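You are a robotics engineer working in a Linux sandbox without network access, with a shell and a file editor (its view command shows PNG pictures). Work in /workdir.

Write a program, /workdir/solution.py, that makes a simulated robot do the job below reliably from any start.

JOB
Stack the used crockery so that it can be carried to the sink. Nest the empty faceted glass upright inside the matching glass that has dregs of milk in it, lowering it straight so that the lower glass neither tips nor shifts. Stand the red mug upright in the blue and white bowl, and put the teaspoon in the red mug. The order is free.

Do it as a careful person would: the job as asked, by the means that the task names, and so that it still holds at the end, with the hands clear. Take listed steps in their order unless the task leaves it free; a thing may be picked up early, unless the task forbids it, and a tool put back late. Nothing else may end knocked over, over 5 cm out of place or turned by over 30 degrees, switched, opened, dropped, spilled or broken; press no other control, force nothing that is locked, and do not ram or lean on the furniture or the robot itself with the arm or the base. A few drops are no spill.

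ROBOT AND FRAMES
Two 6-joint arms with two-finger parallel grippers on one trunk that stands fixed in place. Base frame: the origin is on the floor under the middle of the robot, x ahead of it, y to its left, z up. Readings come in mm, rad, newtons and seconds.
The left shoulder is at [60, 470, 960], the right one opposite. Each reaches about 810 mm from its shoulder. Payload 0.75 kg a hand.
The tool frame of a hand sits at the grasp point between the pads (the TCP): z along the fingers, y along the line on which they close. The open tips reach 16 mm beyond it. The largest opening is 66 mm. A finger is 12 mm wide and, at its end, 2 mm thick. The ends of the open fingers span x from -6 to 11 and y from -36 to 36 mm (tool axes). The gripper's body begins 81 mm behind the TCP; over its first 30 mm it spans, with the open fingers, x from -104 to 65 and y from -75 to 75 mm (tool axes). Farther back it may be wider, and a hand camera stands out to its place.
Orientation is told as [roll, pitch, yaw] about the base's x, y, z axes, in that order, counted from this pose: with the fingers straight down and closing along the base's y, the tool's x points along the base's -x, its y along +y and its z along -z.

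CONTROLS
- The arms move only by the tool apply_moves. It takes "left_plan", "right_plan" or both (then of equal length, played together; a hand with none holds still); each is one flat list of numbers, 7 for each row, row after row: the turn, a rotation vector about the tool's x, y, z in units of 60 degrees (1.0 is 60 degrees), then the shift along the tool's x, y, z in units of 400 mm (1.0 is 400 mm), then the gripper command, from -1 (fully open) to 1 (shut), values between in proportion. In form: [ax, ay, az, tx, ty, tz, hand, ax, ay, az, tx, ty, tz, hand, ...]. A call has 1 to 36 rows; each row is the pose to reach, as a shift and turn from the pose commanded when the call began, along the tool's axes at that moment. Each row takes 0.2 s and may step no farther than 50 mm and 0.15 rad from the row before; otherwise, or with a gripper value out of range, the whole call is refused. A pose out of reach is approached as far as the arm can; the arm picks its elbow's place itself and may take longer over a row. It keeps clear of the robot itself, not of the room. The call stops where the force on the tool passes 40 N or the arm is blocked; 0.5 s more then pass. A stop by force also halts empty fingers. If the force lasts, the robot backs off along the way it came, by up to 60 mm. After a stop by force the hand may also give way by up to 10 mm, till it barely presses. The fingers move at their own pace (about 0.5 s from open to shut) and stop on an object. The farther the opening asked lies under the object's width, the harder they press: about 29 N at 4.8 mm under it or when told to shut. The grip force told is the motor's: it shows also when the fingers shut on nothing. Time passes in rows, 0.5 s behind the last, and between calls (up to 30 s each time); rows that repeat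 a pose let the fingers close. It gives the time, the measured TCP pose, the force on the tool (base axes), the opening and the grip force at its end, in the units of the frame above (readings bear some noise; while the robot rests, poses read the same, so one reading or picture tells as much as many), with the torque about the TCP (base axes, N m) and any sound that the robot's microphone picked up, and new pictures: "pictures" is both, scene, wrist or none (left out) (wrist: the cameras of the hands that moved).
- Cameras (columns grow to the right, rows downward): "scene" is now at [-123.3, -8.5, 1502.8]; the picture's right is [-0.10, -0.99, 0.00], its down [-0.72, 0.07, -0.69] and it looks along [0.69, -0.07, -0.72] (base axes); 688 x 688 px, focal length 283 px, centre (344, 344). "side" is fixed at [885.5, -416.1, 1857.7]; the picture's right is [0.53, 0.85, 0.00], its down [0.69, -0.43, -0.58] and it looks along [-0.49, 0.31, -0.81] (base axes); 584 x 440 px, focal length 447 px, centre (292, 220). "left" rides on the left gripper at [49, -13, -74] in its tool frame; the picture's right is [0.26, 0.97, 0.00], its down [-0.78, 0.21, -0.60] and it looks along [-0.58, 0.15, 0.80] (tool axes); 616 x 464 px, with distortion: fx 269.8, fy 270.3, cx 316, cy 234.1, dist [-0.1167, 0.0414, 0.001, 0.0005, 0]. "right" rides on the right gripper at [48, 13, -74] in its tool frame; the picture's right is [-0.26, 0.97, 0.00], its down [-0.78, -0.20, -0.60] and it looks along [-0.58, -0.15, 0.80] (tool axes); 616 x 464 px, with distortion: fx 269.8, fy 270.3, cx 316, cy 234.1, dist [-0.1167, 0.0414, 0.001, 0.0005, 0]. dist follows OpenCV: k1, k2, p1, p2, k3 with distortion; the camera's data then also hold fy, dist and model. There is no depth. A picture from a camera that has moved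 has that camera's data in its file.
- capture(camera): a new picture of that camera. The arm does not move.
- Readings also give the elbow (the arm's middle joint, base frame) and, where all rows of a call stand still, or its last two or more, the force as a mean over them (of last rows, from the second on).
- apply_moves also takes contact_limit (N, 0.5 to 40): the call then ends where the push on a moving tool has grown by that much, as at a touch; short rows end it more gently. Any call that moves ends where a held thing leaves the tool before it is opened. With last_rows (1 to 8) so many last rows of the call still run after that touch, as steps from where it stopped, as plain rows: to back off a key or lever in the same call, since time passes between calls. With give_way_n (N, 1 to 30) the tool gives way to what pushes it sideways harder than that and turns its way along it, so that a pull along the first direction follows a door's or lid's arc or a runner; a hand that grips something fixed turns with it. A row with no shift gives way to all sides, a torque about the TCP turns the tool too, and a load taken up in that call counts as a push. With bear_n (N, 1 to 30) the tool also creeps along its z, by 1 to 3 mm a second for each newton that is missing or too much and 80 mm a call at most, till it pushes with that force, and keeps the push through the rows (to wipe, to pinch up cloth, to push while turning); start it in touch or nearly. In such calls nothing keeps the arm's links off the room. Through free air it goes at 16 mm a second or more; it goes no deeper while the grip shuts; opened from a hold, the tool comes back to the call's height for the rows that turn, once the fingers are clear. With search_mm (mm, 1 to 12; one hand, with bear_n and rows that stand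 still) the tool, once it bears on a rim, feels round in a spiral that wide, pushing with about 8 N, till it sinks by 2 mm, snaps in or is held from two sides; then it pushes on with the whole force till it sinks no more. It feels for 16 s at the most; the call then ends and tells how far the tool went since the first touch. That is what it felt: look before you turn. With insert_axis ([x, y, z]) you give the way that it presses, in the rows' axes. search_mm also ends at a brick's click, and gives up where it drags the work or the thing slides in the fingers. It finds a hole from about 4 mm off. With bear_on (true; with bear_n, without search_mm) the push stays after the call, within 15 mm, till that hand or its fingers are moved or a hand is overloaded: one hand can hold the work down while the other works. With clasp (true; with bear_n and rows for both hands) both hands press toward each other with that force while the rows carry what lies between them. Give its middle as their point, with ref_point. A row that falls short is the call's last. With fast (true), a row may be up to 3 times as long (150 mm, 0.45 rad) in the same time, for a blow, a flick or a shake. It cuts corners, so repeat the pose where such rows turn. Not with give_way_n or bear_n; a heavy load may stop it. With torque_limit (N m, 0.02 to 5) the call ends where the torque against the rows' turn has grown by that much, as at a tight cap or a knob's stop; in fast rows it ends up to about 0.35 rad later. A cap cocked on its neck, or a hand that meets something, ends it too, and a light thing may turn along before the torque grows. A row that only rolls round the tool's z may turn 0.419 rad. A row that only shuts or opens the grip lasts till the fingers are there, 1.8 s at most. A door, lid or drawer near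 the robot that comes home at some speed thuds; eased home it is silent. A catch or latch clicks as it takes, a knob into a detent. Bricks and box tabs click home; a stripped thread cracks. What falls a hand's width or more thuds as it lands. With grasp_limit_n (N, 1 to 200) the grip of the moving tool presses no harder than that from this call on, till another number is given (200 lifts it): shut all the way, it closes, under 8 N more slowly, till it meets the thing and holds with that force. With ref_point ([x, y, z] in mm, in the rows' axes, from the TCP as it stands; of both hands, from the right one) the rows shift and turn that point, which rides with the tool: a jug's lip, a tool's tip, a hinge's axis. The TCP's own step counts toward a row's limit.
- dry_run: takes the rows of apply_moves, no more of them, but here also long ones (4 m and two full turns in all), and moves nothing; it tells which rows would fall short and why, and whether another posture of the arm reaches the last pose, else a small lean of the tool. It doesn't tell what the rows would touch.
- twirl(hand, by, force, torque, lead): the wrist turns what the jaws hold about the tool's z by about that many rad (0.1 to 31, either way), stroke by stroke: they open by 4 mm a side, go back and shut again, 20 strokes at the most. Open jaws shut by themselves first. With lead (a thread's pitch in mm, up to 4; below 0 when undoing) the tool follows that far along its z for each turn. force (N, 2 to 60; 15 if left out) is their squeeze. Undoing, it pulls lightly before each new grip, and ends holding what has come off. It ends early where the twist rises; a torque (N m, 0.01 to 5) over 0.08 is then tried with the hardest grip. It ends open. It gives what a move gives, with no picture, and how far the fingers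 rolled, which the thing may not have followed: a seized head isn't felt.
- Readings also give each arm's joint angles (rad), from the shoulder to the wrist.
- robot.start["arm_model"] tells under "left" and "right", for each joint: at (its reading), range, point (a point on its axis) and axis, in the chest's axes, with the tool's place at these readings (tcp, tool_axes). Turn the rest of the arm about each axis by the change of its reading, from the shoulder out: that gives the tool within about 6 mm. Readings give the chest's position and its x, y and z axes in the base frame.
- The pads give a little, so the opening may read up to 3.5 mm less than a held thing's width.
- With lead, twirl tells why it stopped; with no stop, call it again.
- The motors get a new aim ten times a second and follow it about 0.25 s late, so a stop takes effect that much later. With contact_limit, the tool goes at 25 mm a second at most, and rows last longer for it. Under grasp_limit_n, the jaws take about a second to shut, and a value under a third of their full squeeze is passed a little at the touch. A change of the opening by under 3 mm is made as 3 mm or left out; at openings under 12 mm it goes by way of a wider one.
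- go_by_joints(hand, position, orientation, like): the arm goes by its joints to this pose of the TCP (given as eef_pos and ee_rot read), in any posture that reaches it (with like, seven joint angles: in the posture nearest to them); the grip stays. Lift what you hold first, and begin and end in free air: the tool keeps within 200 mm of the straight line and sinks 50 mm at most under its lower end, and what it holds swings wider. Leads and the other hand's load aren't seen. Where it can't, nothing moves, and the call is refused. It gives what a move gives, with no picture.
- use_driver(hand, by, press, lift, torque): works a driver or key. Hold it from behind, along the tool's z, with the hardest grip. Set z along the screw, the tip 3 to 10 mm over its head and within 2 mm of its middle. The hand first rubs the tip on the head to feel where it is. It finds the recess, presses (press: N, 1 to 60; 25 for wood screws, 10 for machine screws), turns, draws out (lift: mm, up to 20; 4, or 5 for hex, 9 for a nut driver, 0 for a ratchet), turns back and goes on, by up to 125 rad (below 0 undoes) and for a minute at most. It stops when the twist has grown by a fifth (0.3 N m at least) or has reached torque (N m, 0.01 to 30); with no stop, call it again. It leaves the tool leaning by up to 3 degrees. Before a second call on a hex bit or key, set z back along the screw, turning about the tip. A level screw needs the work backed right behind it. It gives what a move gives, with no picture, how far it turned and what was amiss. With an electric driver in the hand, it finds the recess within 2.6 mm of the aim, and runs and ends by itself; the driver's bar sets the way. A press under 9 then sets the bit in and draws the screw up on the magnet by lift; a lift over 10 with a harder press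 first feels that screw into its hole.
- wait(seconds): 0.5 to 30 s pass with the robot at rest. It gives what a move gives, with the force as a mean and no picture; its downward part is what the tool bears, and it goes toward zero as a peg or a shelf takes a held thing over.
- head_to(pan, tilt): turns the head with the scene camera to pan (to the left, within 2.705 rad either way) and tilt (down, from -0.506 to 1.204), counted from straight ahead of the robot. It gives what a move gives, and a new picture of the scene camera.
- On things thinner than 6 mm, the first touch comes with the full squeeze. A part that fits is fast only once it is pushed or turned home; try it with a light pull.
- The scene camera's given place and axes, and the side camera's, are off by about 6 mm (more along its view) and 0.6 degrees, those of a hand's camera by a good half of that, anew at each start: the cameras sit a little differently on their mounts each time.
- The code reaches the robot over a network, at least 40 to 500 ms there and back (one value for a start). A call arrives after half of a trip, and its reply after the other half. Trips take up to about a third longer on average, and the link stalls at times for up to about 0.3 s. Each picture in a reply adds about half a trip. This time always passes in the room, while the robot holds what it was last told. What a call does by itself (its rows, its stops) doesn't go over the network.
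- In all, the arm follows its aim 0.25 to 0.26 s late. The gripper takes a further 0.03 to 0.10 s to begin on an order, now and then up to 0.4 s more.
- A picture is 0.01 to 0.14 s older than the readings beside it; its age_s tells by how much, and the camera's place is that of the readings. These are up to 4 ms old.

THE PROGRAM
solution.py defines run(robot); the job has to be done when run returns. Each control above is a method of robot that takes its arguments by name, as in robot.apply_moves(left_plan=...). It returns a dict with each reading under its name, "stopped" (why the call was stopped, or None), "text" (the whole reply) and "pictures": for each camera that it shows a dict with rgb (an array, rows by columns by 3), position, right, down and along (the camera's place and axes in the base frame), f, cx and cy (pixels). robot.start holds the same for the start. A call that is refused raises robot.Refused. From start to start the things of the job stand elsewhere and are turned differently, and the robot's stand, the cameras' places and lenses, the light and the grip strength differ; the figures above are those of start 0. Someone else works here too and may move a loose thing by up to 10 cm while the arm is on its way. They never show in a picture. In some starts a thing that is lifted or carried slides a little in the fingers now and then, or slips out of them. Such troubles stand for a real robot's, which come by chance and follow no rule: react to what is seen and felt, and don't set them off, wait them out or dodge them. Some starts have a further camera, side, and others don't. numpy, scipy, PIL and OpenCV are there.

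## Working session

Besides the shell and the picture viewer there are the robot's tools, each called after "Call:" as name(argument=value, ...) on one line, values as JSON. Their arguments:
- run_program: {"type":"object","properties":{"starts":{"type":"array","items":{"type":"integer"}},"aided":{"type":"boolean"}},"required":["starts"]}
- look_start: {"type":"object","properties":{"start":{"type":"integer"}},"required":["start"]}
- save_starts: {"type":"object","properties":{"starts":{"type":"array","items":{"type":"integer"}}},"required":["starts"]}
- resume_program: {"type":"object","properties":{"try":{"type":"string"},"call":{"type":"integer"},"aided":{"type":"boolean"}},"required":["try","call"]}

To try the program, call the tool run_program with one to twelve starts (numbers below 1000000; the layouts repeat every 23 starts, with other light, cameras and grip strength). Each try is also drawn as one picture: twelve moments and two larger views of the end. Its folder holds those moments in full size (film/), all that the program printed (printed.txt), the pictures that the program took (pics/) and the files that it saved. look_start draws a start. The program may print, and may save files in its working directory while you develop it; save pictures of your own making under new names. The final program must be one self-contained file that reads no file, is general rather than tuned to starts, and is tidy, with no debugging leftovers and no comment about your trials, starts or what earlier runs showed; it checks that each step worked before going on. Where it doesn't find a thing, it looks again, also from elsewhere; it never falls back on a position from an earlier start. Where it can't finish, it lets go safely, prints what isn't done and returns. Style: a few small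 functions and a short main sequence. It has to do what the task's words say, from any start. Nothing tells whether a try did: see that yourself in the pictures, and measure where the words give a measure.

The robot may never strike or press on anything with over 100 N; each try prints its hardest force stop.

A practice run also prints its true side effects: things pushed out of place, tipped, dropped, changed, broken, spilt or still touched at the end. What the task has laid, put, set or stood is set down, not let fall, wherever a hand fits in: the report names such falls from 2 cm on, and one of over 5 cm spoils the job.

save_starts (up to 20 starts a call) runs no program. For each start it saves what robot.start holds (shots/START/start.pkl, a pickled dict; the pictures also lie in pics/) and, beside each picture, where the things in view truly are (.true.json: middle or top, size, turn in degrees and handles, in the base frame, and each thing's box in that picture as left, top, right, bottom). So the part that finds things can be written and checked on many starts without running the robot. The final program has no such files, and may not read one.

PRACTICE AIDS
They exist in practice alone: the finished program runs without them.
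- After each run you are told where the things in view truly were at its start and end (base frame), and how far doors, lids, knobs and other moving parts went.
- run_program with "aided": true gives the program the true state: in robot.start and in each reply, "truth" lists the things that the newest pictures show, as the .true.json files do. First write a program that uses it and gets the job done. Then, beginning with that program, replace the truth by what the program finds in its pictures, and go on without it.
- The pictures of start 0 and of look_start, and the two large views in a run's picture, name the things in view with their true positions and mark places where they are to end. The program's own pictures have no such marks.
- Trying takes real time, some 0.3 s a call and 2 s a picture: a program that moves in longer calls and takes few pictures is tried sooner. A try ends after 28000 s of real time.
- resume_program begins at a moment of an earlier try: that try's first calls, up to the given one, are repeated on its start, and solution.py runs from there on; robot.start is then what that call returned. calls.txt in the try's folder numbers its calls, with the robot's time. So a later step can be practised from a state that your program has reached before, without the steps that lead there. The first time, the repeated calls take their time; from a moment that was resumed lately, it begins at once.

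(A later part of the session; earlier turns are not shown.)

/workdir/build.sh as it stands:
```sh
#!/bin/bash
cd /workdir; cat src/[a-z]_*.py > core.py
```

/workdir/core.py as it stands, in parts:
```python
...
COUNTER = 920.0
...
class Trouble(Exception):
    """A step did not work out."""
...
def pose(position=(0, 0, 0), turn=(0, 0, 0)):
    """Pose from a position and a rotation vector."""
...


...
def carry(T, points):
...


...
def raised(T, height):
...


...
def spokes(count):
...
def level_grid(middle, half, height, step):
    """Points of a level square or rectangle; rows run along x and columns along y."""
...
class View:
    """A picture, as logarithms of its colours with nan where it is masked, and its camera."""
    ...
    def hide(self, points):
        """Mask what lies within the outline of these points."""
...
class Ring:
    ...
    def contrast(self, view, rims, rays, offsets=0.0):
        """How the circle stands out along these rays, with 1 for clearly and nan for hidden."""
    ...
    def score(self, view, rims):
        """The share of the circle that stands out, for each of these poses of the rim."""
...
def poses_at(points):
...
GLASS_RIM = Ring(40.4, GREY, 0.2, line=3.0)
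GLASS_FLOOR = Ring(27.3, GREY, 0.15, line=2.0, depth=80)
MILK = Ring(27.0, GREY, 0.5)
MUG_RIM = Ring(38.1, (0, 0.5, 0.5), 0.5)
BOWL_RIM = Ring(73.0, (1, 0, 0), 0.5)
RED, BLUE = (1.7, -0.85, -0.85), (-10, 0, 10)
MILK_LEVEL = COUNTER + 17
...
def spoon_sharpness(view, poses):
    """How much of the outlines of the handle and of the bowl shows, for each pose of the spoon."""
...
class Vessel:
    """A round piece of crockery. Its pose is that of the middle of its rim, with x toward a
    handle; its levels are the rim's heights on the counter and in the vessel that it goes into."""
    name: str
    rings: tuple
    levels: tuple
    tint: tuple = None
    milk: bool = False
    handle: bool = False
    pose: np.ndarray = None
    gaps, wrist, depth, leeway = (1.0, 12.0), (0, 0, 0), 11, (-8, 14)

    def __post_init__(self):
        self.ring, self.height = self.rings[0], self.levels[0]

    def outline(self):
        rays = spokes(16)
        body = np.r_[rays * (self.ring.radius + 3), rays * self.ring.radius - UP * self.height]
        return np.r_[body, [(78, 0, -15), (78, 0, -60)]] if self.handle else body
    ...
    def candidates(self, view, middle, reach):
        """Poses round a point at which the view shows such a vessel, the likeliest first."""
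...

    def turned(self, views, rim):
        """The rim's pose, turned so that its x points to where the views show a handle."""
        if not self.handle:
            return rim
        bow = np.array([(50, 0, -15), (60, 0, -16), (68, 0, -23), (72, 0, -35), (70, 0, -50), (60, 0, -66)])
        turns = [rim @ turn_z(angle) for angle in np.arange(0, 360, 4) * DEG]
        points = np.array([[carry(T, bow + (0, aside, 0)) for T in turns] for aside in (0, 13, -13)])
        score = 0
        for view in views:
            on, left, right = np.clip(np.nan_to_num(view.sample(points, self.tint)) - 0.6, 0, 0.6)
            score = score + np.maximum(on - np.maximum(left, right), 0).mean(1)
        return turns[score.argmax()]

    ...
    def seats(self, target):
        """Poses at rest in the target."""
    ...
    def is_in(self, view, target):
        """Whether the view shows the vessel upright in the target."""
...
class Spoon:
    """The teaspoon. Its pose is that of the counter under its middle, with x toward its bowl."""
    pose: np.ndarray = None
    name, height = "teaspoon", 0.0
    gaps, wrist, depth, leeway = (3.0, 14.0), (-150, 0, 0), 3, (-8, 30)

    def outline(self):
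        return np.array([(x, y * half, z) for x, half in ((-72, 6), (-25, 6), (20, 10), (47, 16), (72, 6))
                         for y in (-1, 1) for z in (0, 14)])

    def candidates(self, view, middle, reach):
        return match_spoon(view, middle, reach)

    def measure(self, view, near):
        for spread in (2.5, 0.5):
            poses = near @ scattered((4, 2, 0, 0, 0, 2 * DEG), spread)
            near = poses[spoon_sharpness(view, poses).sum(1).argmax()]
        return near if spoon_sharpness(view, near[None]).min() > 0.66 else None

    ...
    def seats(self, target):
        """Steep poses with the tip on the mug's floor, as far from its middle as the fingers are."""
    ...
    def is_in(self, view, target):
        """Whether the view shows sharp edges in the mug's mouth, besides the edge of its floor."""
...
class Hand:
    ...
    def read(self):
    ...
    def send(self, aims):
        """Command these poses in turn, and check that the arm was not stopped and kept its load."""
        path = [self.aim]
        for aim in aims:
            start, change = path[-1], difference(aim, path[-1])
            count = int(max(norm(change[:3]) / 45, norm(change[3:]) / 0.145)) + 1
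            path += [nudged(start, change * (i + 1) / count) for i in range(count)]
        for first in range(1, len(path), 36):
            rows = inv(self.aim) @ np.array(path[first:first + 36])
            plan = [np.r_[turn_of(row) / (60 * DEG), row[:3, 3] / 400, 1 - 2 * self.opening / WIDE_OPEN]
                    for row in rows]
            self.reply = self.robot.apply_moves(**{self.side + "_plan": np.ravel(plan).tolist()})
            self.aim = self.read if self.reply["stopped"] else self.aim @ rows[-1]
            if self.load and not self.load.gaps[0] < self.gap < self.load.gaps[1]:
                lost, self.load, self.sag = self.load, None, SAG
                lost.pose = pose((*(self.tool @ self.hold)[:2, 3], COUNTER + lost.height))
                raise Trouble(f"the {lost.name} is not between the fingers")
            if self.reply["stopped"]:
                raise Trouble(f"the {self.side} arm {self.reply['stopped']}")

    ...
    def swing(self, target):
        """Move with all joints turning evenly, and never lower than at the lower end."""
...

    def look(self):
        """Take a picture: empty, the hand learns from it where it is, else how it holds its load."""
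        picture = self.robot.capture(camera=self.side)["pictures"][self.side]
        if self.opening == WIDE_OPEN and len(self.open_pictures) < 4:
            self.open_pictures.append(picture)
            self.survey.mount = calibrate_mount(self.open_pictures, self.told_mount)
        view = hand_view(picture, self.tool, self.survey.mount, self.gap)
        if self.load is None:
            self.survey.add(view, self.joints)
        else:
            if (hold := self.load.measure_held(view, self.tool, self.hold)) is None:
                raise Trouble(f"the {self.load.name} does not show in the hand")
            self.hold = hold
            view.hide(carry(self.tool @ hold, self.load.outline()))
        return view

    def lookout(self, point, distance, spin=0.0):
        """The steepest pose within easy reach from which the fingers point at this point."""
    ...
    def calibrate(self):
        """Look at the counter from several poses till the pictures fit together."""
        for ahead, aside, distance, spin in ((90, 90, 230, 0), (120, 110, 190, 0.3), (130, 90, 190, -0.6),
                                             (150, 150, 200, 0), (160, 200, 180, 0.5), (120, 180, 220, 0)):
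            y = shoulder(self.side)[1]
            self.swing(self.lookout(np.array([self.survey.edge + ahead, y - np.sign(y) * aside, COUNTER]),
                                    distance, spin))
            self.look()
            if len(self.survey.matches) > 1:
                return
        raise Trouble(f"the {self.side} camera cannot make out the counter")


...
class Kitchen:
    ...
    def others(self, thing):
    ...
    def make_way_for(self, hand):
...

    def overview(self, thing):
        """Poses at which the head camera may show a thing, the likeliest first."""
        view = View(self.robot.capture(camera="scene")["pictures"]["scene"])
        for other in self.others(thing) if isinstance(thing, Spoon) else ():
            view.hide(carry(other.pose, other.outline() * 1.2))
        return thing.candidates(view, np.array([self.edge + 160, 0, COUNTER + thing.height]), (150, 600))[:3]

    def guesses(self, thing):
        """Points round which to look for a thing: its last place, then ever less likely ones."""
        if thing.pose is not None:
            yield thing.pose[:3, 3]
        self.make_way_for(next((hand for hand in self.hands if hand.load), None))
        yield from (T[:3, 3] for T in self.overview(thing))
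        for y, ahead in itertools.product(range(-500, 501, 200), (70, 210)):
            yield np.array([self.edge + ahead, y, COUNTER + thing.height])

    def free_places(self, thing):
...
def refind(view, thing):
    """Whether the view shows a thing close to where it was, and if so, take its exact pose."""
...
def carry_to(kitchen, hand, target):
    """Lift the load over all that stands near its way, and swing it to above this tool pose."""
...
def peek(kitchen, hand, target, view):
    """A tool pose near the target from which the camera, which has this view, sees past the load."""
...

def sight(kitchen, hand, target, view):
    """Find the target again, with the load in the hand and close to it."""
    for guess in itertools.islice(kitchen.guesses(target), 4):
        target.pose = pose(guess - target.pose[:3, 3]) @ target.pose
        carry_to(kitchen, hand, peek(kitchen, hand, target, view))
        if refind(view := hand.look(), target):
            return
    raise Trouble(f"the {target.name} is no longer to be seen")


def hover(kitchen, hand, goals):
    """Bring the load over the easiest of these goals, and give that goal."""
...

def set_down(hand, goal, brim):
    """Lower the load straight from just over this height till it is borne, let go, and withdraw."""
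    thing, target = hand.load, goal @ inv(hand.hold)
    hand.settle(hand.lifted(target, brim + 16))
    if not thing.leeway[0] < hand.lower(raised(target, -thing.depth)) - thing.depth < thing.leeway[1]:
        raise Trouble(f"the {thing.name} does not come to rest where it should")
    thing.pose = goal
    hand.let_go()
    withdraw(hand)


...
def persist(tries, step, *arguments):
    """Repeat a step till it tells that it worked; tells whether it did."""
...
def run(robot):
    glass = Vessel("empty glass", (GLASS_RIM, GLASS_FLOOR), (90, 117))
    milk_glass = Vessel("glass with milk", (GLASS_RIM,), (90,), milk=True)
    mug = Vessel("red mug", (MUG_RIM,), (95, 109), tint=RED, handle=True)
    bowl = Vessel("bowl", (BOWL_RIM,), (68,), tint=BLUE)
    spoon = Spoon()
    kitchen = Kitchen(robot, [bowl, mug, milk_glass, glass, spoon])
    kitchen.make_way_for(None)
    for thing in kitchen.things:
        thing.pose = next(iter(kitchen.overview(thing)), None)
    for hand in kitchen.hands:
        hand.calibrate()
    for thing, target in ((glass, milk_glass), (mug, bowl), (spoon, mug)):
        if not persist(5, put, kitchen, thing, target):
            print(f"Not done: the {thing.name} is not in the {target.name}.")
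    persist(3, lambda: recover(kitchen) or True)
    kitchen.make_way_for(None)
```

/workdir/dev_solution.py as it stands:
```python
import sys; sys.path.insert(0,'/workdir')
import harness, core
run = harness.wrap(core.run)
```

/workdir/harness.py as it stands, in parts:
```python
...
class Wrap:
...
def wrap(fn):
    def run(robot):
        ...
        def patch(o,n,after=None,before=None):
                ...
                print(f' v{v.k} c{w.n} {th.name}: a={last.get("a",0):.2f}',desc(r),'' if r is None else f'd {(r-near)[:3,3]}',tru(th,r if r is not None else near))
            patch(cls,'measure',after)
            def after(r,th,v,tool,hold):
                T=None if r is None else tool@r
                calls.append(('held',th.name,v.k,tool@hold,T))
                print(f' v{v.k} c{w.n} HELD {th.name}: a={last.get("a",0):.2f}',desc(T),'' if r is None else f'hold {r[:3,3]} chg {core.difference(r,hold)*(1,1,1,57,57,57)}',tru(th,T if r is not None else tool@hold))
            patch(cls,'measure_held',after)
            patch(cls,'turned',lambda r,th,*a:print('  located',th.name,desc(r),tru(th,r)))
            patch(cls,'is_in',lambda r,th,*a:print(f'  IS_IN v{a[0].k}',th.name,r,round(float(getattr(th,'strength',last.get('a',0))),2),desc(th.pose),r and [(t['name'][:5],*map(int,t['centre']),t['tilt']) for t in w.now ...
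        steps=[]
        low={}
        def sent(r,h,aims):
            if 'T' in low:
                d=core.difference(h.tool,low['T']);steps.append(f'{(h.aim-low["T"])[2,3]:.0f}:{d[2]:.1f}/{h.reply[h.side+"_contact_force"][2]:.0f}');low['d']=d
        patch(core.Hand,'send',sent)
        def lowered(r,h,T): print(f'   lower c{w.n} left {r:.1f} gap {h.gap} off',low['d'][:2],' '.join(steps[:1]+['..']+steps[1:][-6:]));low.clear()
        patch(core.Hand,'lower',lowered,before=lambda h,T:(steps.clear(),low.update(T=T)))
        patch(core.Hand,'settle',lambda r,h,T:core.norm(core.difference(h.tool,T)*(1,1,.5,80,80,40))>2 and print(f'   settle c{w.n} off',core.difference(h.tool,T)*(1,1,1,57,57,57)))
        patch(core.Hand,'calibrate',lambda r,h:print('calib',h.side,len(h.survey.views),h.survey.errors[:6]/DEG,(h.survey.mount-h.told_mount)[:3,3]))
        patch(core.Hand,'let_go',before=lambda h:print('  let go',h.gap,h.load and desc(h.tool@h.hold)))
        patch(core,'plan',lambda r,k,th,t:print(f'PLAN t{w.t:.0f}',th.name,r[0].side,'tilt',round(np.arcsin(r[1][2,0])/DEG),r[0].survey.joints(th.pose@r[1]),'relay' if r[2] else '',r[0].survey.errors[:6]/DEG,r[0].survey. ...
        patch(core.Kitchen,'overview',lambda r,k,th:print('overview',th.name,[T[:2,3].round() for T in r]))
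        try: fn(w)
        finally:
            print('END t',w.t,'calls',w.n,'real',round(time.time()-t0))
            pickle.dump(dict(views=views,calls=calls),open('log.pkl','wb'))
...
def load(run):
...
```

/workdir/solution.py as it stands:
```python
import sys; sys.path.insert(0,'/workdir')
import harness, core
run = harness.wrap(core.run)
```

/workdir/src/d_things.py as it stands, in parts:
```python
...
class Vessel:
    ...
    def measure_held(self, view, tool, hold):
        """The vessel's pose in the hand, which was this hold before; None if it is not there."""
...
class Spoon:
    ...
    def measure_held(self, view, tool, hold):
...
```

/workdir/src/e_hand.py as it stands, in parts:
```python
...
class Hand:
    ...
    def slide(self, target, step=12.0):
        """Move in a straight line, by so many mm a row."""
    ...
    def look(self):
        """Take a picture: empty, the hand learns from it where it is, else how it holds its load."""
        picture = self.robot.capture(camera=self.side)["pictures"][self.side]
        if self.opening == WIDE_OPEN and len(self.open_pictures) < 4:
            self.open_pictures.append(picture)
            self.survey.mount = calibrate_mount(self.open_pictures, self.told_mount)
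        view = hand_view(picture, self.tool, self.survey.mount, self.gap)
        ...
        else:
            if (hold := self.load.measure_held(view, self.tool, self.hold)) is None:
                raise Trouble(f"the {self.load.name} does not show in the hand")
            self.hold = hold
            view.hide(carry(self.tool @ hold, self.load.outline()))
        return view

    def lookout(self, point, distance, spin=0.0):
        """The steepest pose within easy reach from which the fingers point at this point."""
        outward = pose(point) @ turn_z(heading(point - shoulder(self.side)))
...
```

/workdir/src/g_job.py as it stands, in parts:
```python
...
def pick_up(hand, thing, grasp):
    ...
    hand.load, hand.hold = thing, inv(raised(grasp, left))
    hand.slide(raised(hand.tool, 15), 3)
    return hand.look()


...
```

View /workdir/v/a.png

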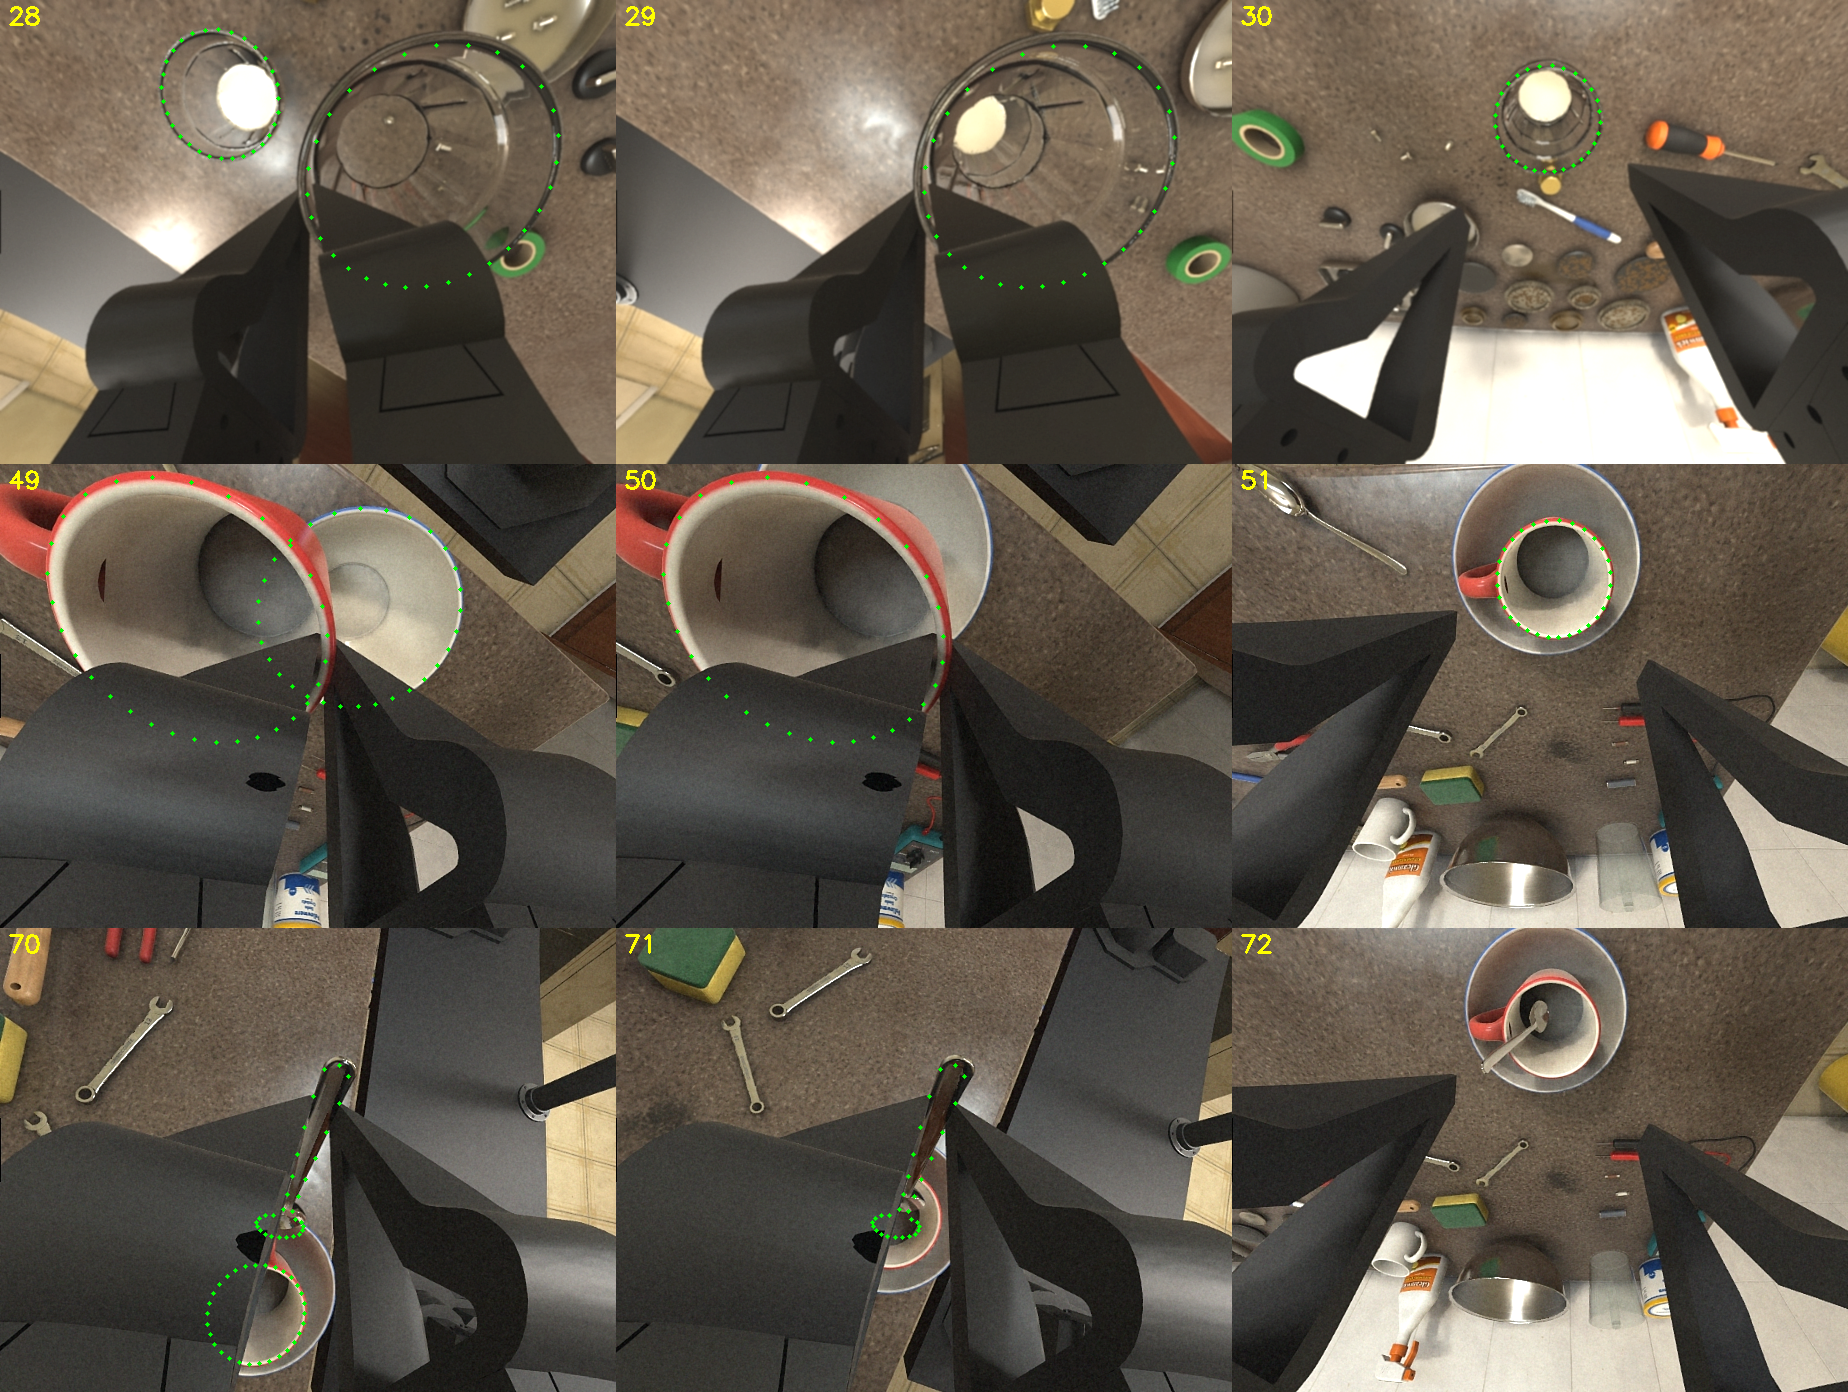

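```bash
cd /workdir && python - <<'EOF'
def sub(p,a,b):
    s=open(p).read();assert s.count(a)==1,(p,a,s.count(a));open(p,'w').write(s.replace(a,b))
# hover check
sub('src/d_things.py','''    def turned(self, views, rim):
        """The rim's''','''    def has_moved(self, view):
        """Whether the little that shows of the vessel past a load over it is out of its place."""
        ring, level = (MILK, MILK_LEVEL) if self.milk else (self.ring, self.pose[2, 3])
        rims = poses_at(level_grid(self.pose[:2, 3], 6, level, 1))
        seen = np.isfinite(ring.contrast(view, rims[6, 6], spokes(36))).sum()
        self.strength = (seen, ring.score(view, rims).max() * max(seen, 18))
        return seen > 5 and ring.score(view, rims).max() * max(seen, 18) < 0.35 * seen

    def turned(self, views, rim):
        """The rim's''')
sub('src/d_things.py','''    gaps, wrist, depth, leeway = (1.0, 12.0), (0, 0, 0), 11, (-8, 14)''','''    gaps, wrist, depth, leeway, strip = (1.0, 12.0), (0, 0, 0), 11, (-8, 14), 310''')
sub('src/d_things.py','''    gaps, wrist, depth, leeway = (3.0, 14.0), (-150, 0, 0), 3, (-8, 30)''','''    gaps, wrist, depth, leeway, strip = (3.0, 14.0), (-150, 0, 0), 3, (-8, 30), 220''')
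sub('src/d_things.py','''        return near if spoon_sharpness(view, near[None]).min() > 0.66 else None''','''        return near if (spoon_sharpness(view, near[None]) > (0.78, 0.6)).all() else None''')
sub('src/e_hand.py','''    def look(self):
        """Take a picture: empty, the hand learns from it where it is, else how it holds its load."""''','''    def look(self, through_load=False):
        """Take a picture: empty, the hand learns from it where it is, else how it holds its load."""''')
sub('src/e_hand.py','''            view.hide(carry(self.tool @ hold, self.load.outline()))''','''            if not through_load:
                view.hide(carry(self.tool @ hold, self.load.outline()))''')
sub('src/e_hand.py','''            self.reply = self.robot.apply_moves(**{self.side + "_plan": np.ravel(plan).tolist()})
''','''            try:
                self.reply = self.robot.apply_moves(**{self.side + "_plan": np.ravel(plan).tolist()})
            except self.robot.Refused as refusal:
                raise Trouble(f"the {self.side} arm refuses a move: {refusal}") from None
''')
sub('src/e_hand.py','''            if len(self.survey.matches) > 1:
                return
''','''            if len(self.survey.matches) > 1:
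                return True
''')
sub('src/g_job.py','''    def overview(self, thing):
        """Poses at which the head camera may show a thing, the likeliest first."""
        view = View(self.robot.capture(camera="scene")["pictures"]["scene"])
        for other in self.others(thing) if isinstance(thing, Spoon) else ():
            view.hide(carry(other.pose, other.outline() * 1.2))
        return thing.candidates(view, np.array([self.edge + 160, 0, COUNTER + thing.height]), (150, 600))[:3]
''','''    def overview(self):
        """The head camera's view, with the empty hands out of its way."""
        self.make_way_for(next((hand for hand in self.hands if hand.load), None))
        return View(self.robot.capture(camera="scene")["pictures"]["scene"])

    def spot(self, view, thing):
        """Poses along the counter at which this view may show a thing, the likeliest first."""
        for other in self.others(thing) if isinstance(thing, Spoon) else ():
            view.hide(carry(other.pose, other.outline() * 1.2))
        middle = np.array([self.edge + thing.strip / 2, 0, COUNTER + thing.height])
        return thing.candidates(view, middle, (thing.strip / 2, 600))[:3]

    def get_bearings(self):
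        """Spot all things roughly, and have each hand learn its true geometry."""
        view = self.overview()
        for thing in self.things:
            thing.pose = next(iter(self.spot(view, thing)), None)
        return all(hand.calibrate() for hand in self.hands)
''')
sub('src/g_job.py','''        self.make_way_for(next((hand for hand in self.hands if hand.load), None))
        yield from (T[:3, 3] for T in self.overview(thing))
        for y, ahead in itertools.product(range(-500, 501, 200), (70, 210)):
            yield np.array([self.edge + ahead, y, COUNTER + thing.height])
''','''        yield from (T[:3, 3] for T in self.spot(self.overview(), thing))
        for ahead, y in itertools.product(range(70, thing.strip - 80, 140), range(-500, 501, 200)):
            yield np.array([self.edge + ahead, y, COUNTER + thing.height])
''')
sub('src/g_job.py','''    for guess in itertools.islice(kitchen.guesses(target), 4):
        target.pose = pose(guess - target.pose[:3, 3]) @ target.pose
        carry_to(kitchen, hand, peek(kitchen, hand, target, view))
        if refind(view := hand.look(), target):
            return
''','''    for guess in itertools.islice(kitchen.guesses(target), 3):
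        for _ in range(2):
            target.pose = pose(guess - target.pose[:3, 3]) @ target.pose
            carry_to(kitchen, hand, peek(kitchen, hand, target, view))
            if refind(view := hand.look(), target):
                return view
            if not (near := target.candidates(view, guess, 130)):
                break
            guess = near[0][:3, 3]
''')
sub('src/g_job.py','''    sight(kitchen, hand, target, view)
    goal = hover(kitchen, hand, thing.seats(target))
    hand.look()
    set_down(hand, goal, target.pose[2, 3])
    hand.swing(hand.lookout(target.pose[:3, 3], 160))
    view = hand.look()
    return refind(view, target) and thing.is_in(view, target)
''','''    set_down(hand, line_up(kitchen, hand, target, view), target.pose[2, 3])
    hand.swing(hand.lookout(target.pose[:3, 3], 160))
    refind(view := hand.look(), target)
    return thing.is_in(view, target)
''')
sub('src/g_job.py','''def set_down(hand, goal, brim):''','''def line_up(kitchen, hand, target, view):
    """Bring the load over its seat in the target as that stands now, and give that seat."""
    for _ in range(3):
        view = sight(kitchen, hand, target, view)
        seat = hover(kitchen, hand, hand.load.seats(target))
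        if not target.has_moved(hand.look(through_load=target.milk)):
            return seat
    raise Trouble(f"the {target.name} does not show under the {hand.load.name}")


def set_down(hand, goal, brim):''')
sub('src/g_job.py','''    kitchen.make_way_for(None)
    for thing in kitchen.things:
        thing.pose = next(iter(kitchen.overview(thing)), None)
    for hand in kitchen.hands:
        hand.calibrate()
''','''    persist(2, kitchen.get_bearings)
''')
sub('harness.py',"""patch(core.Kitchen,'overview',lambda r,k,th:print(""","""patch(core.Vessel,'has_moved',lambda r,th,v:print(f'  MOVED? v{v.k}',th.name,r,np.round(th.strength,1)))
        patch(core.Kitchen,'spot',lambda r,k,v,th:print(""")
sub('harness.py',"""round(float(getattr(th,'strength',last.get('a',0))),2)""","""round(float(th.strength if th.name=='teaspoon' else last.get('a',0)),2)""")
EOF
./build.sh; cat > t28.py <<'EOF'
from harness import *
from core import *
mug=Vessel("red mug", (MUG_RIM,), (95, 109), tint=RED, handle=True)
bowl = Vessel("bowl", (BOWL_RIM,), (68,), tint=BLUE);glass = Vessel("empty glass", (GLASS_RIM, GLASS_FLOOR), (90, 117));milk=Vessel("glass with milk", (GLASS_RIM,), (90,), milk=True)
N={t.name:t for t in (mug,bowl,glass,milk,Spoon())}
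for run in sys.argv[1:]:
    V=load(run);C=V.calls
    for i,c in enumerate(C):
        if c[0]=='held' and C[i-1][0]=='measure' and C[i-2][0]=='held' and C[i-1][4] is not None:
            v=V[c[2]];t=N[C[i-1][1]]
            if not t.milk: v.hide(carry(c[4],N[c[1]].outline()))
            out=[]
            for sh in [(0,0,0)]+list(spokes(4)*15)+list(spokes(4)*40):
                t.pose=pose(sh)@C[i-1][4];r=t.has_moved(v);out.append(f'{int(r)}:{t.strength[1]:.0f}/{t.strength[0]}')
            print(run,c[2],t.name,*out)
EOF
python t28.py 010_start1 010_start4 009_start4
```

```text
010_start1 29 glass with milk 0:22/36 1:10/36 1:9/36 1:9/36 0:13/36 1:6/36 1:2/36 1:6/33 1:5/36
010_start1 50 bowl 0:8/8 1:2/8 1:2/9 1:2/8 1:1/6 0:1/0 1:3/13 1:2/8 0:0/3
010_start1 61 red mug 0:5/6 0:0/0 1:3/11 0:2/4 0:1/4 0:0/0 1:2/13 0:2/4 0:0/1
010_start1 71 red mug 0:3/2 0:0/0 1:2/6 0:2/3 0:2/2 0:0/0 0:3/5 0:2/4 0:0/0
010_start4 15 glass with milk 0:17/36 1:7/36 1:8/36 1:8/36 1:12/36 1:5/36 1:5/36 1:4/36 1:1/36
010_start4 25 glass with milk 1:12/36 1:8/36 1:6/36 1:9/36 1:11/36 1:4/36 1:6/36 1:5/36 1:1/36
010_start4 35 glass with milk 0:18/36 1:9/36 1:8/36 1:7/36 0:13/36 1:5/36 1:5/36 1:5/36 1:2/36
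010_start4 51 glass with milk 0:21/36 0:15/36 1:9/36 1:8/36 1:9/36 1:4/36 1:5/36 1:4/36 1:4/36
010_start4 68 bowl 0:10/12 1:1/8 1:1/10 1:1/14 1:1/9 0:0/0 1:1/8 1:2/13 1:1/6
010_start4 79 red mug 0:0/0 0:0/0 0:0/0 0:0/0 0:1/1 0:0/0 0:0/0 0:0/0 0:0/3
010_start4 89 red mug 0:0/0 0:0/0 0:0/0 0:0/0 0:0/2 0:0/0 0:0/0 0:0/0 0:0/3
```

```bash
cd /workdir && sed -i 's/            if not t.milk: v.hide.*/            pass/' t28.py && python t28.py 010_start1 010_start4 009_start4 | grep -v milk
```

```text
010_start1 50 bowl 0:8/18 1:2/18 1:1/18 1:2/18 1:2/18 1:2/21 1:2/21 1:3/21 1:2/23
010_start1 61 red mug 0:5/6 0:0/0 1:3/12 0:2/4 0:1/4 0:0/0 1:2/14 0:2/4 0:1/2
010_start1 71 red mug 0:3/2 0:0/0 1:2/6 0:2/3 0:2/2 0:0/0 0:3/5 0:2/4 0:0/0
010_start4 68 bowl 0:10/25 1:2/24 1:2/23 1:2/26 1:0/21 1:4/23 1:2/20 1:3/23 1:1/22
010_start4 79 red mug 0:0/0 0:0/0 0:0/0 0:0/0 0:1/1 0:0/0 0:0/0 0:0/0 0:0/3
010_start4 89 red mug 0:0/0 0:0/0 0:0/0 0:0/0 0:0/2 0:0/0 0:0/0 0:0/0 0:0/3
```

```bash
cd /workdir && python - <<'EOF'
def sub(p,a,b):
    s=open(p).read();assert s.count(a)==1,(p,a,s.count(a));open(p,'w').write(s.replace(a,b))
sub('src/d_things.py','< 0.35 * seen','< 0.22 * seen')
sub('src/e_hand.py','def look(self, through_load=False):','def look(self):')
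sub('src/e_hand.py','''        else:
            if (hold := self.load.measure_held(view, self.tool, self.hold)) is None:
                raise Trouble(f"the {self.load.name} does not show in the hand")
            self.hold = hold
            if not through_load:
                view.hide(carry(self.tool @ hold, self.load.outline()))
        return view
''','''        elif (hold := self.load.measure_held(view, self.tool, self.hold)) is not None:
            self.hold = hold
        else:
            raise Trouble(f"the {self.load.name} does not show in the hand")
        return view

    def look_past_load(self):
        view = self.look()
        view.hide(carry(self.tool @ self.hold, self.load.outline()))
        return view
''')
sub('src/g_job.py','''    hand.slide(raised(hand.tool, 15), 3)
    return hand.look()''','''    hand.slide(raised(hand.tool, 15), 3)
    return hand.look_past_load()''')
sub('src/g_job.py','refind(view := hand.look(), target):\n                return view','refind(view := hand.look_past_load(), target):\n                return view')
sub('src/g_job.py','''    for _ in range(3):
        view = sight(kitchen, hand, target, view)
        seat = hover(kitchen, hand, hand.load.seats(target))
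        if not target.has_moved(hand.look(through_load=target.milk)):
            return seat
    raise Trouble(f"the {target.name} does not show under the {hand.load.name}")
''','''    for _ in range(2):
        view = sight(kitchen, hand, target, view)
        seat = hover(kitchen, hand, hand.load.seats(target))
        if not target.has_moved(hand.look()):
            break
    return seat
''')
EOF
./build.sh; cp dev_solution.py solution.py
(while true; do free -m | awk 'NR==2{print $3}'; sleep 20; done > v/mem.txt 2>&1 &)
```

```text
(no output)
```

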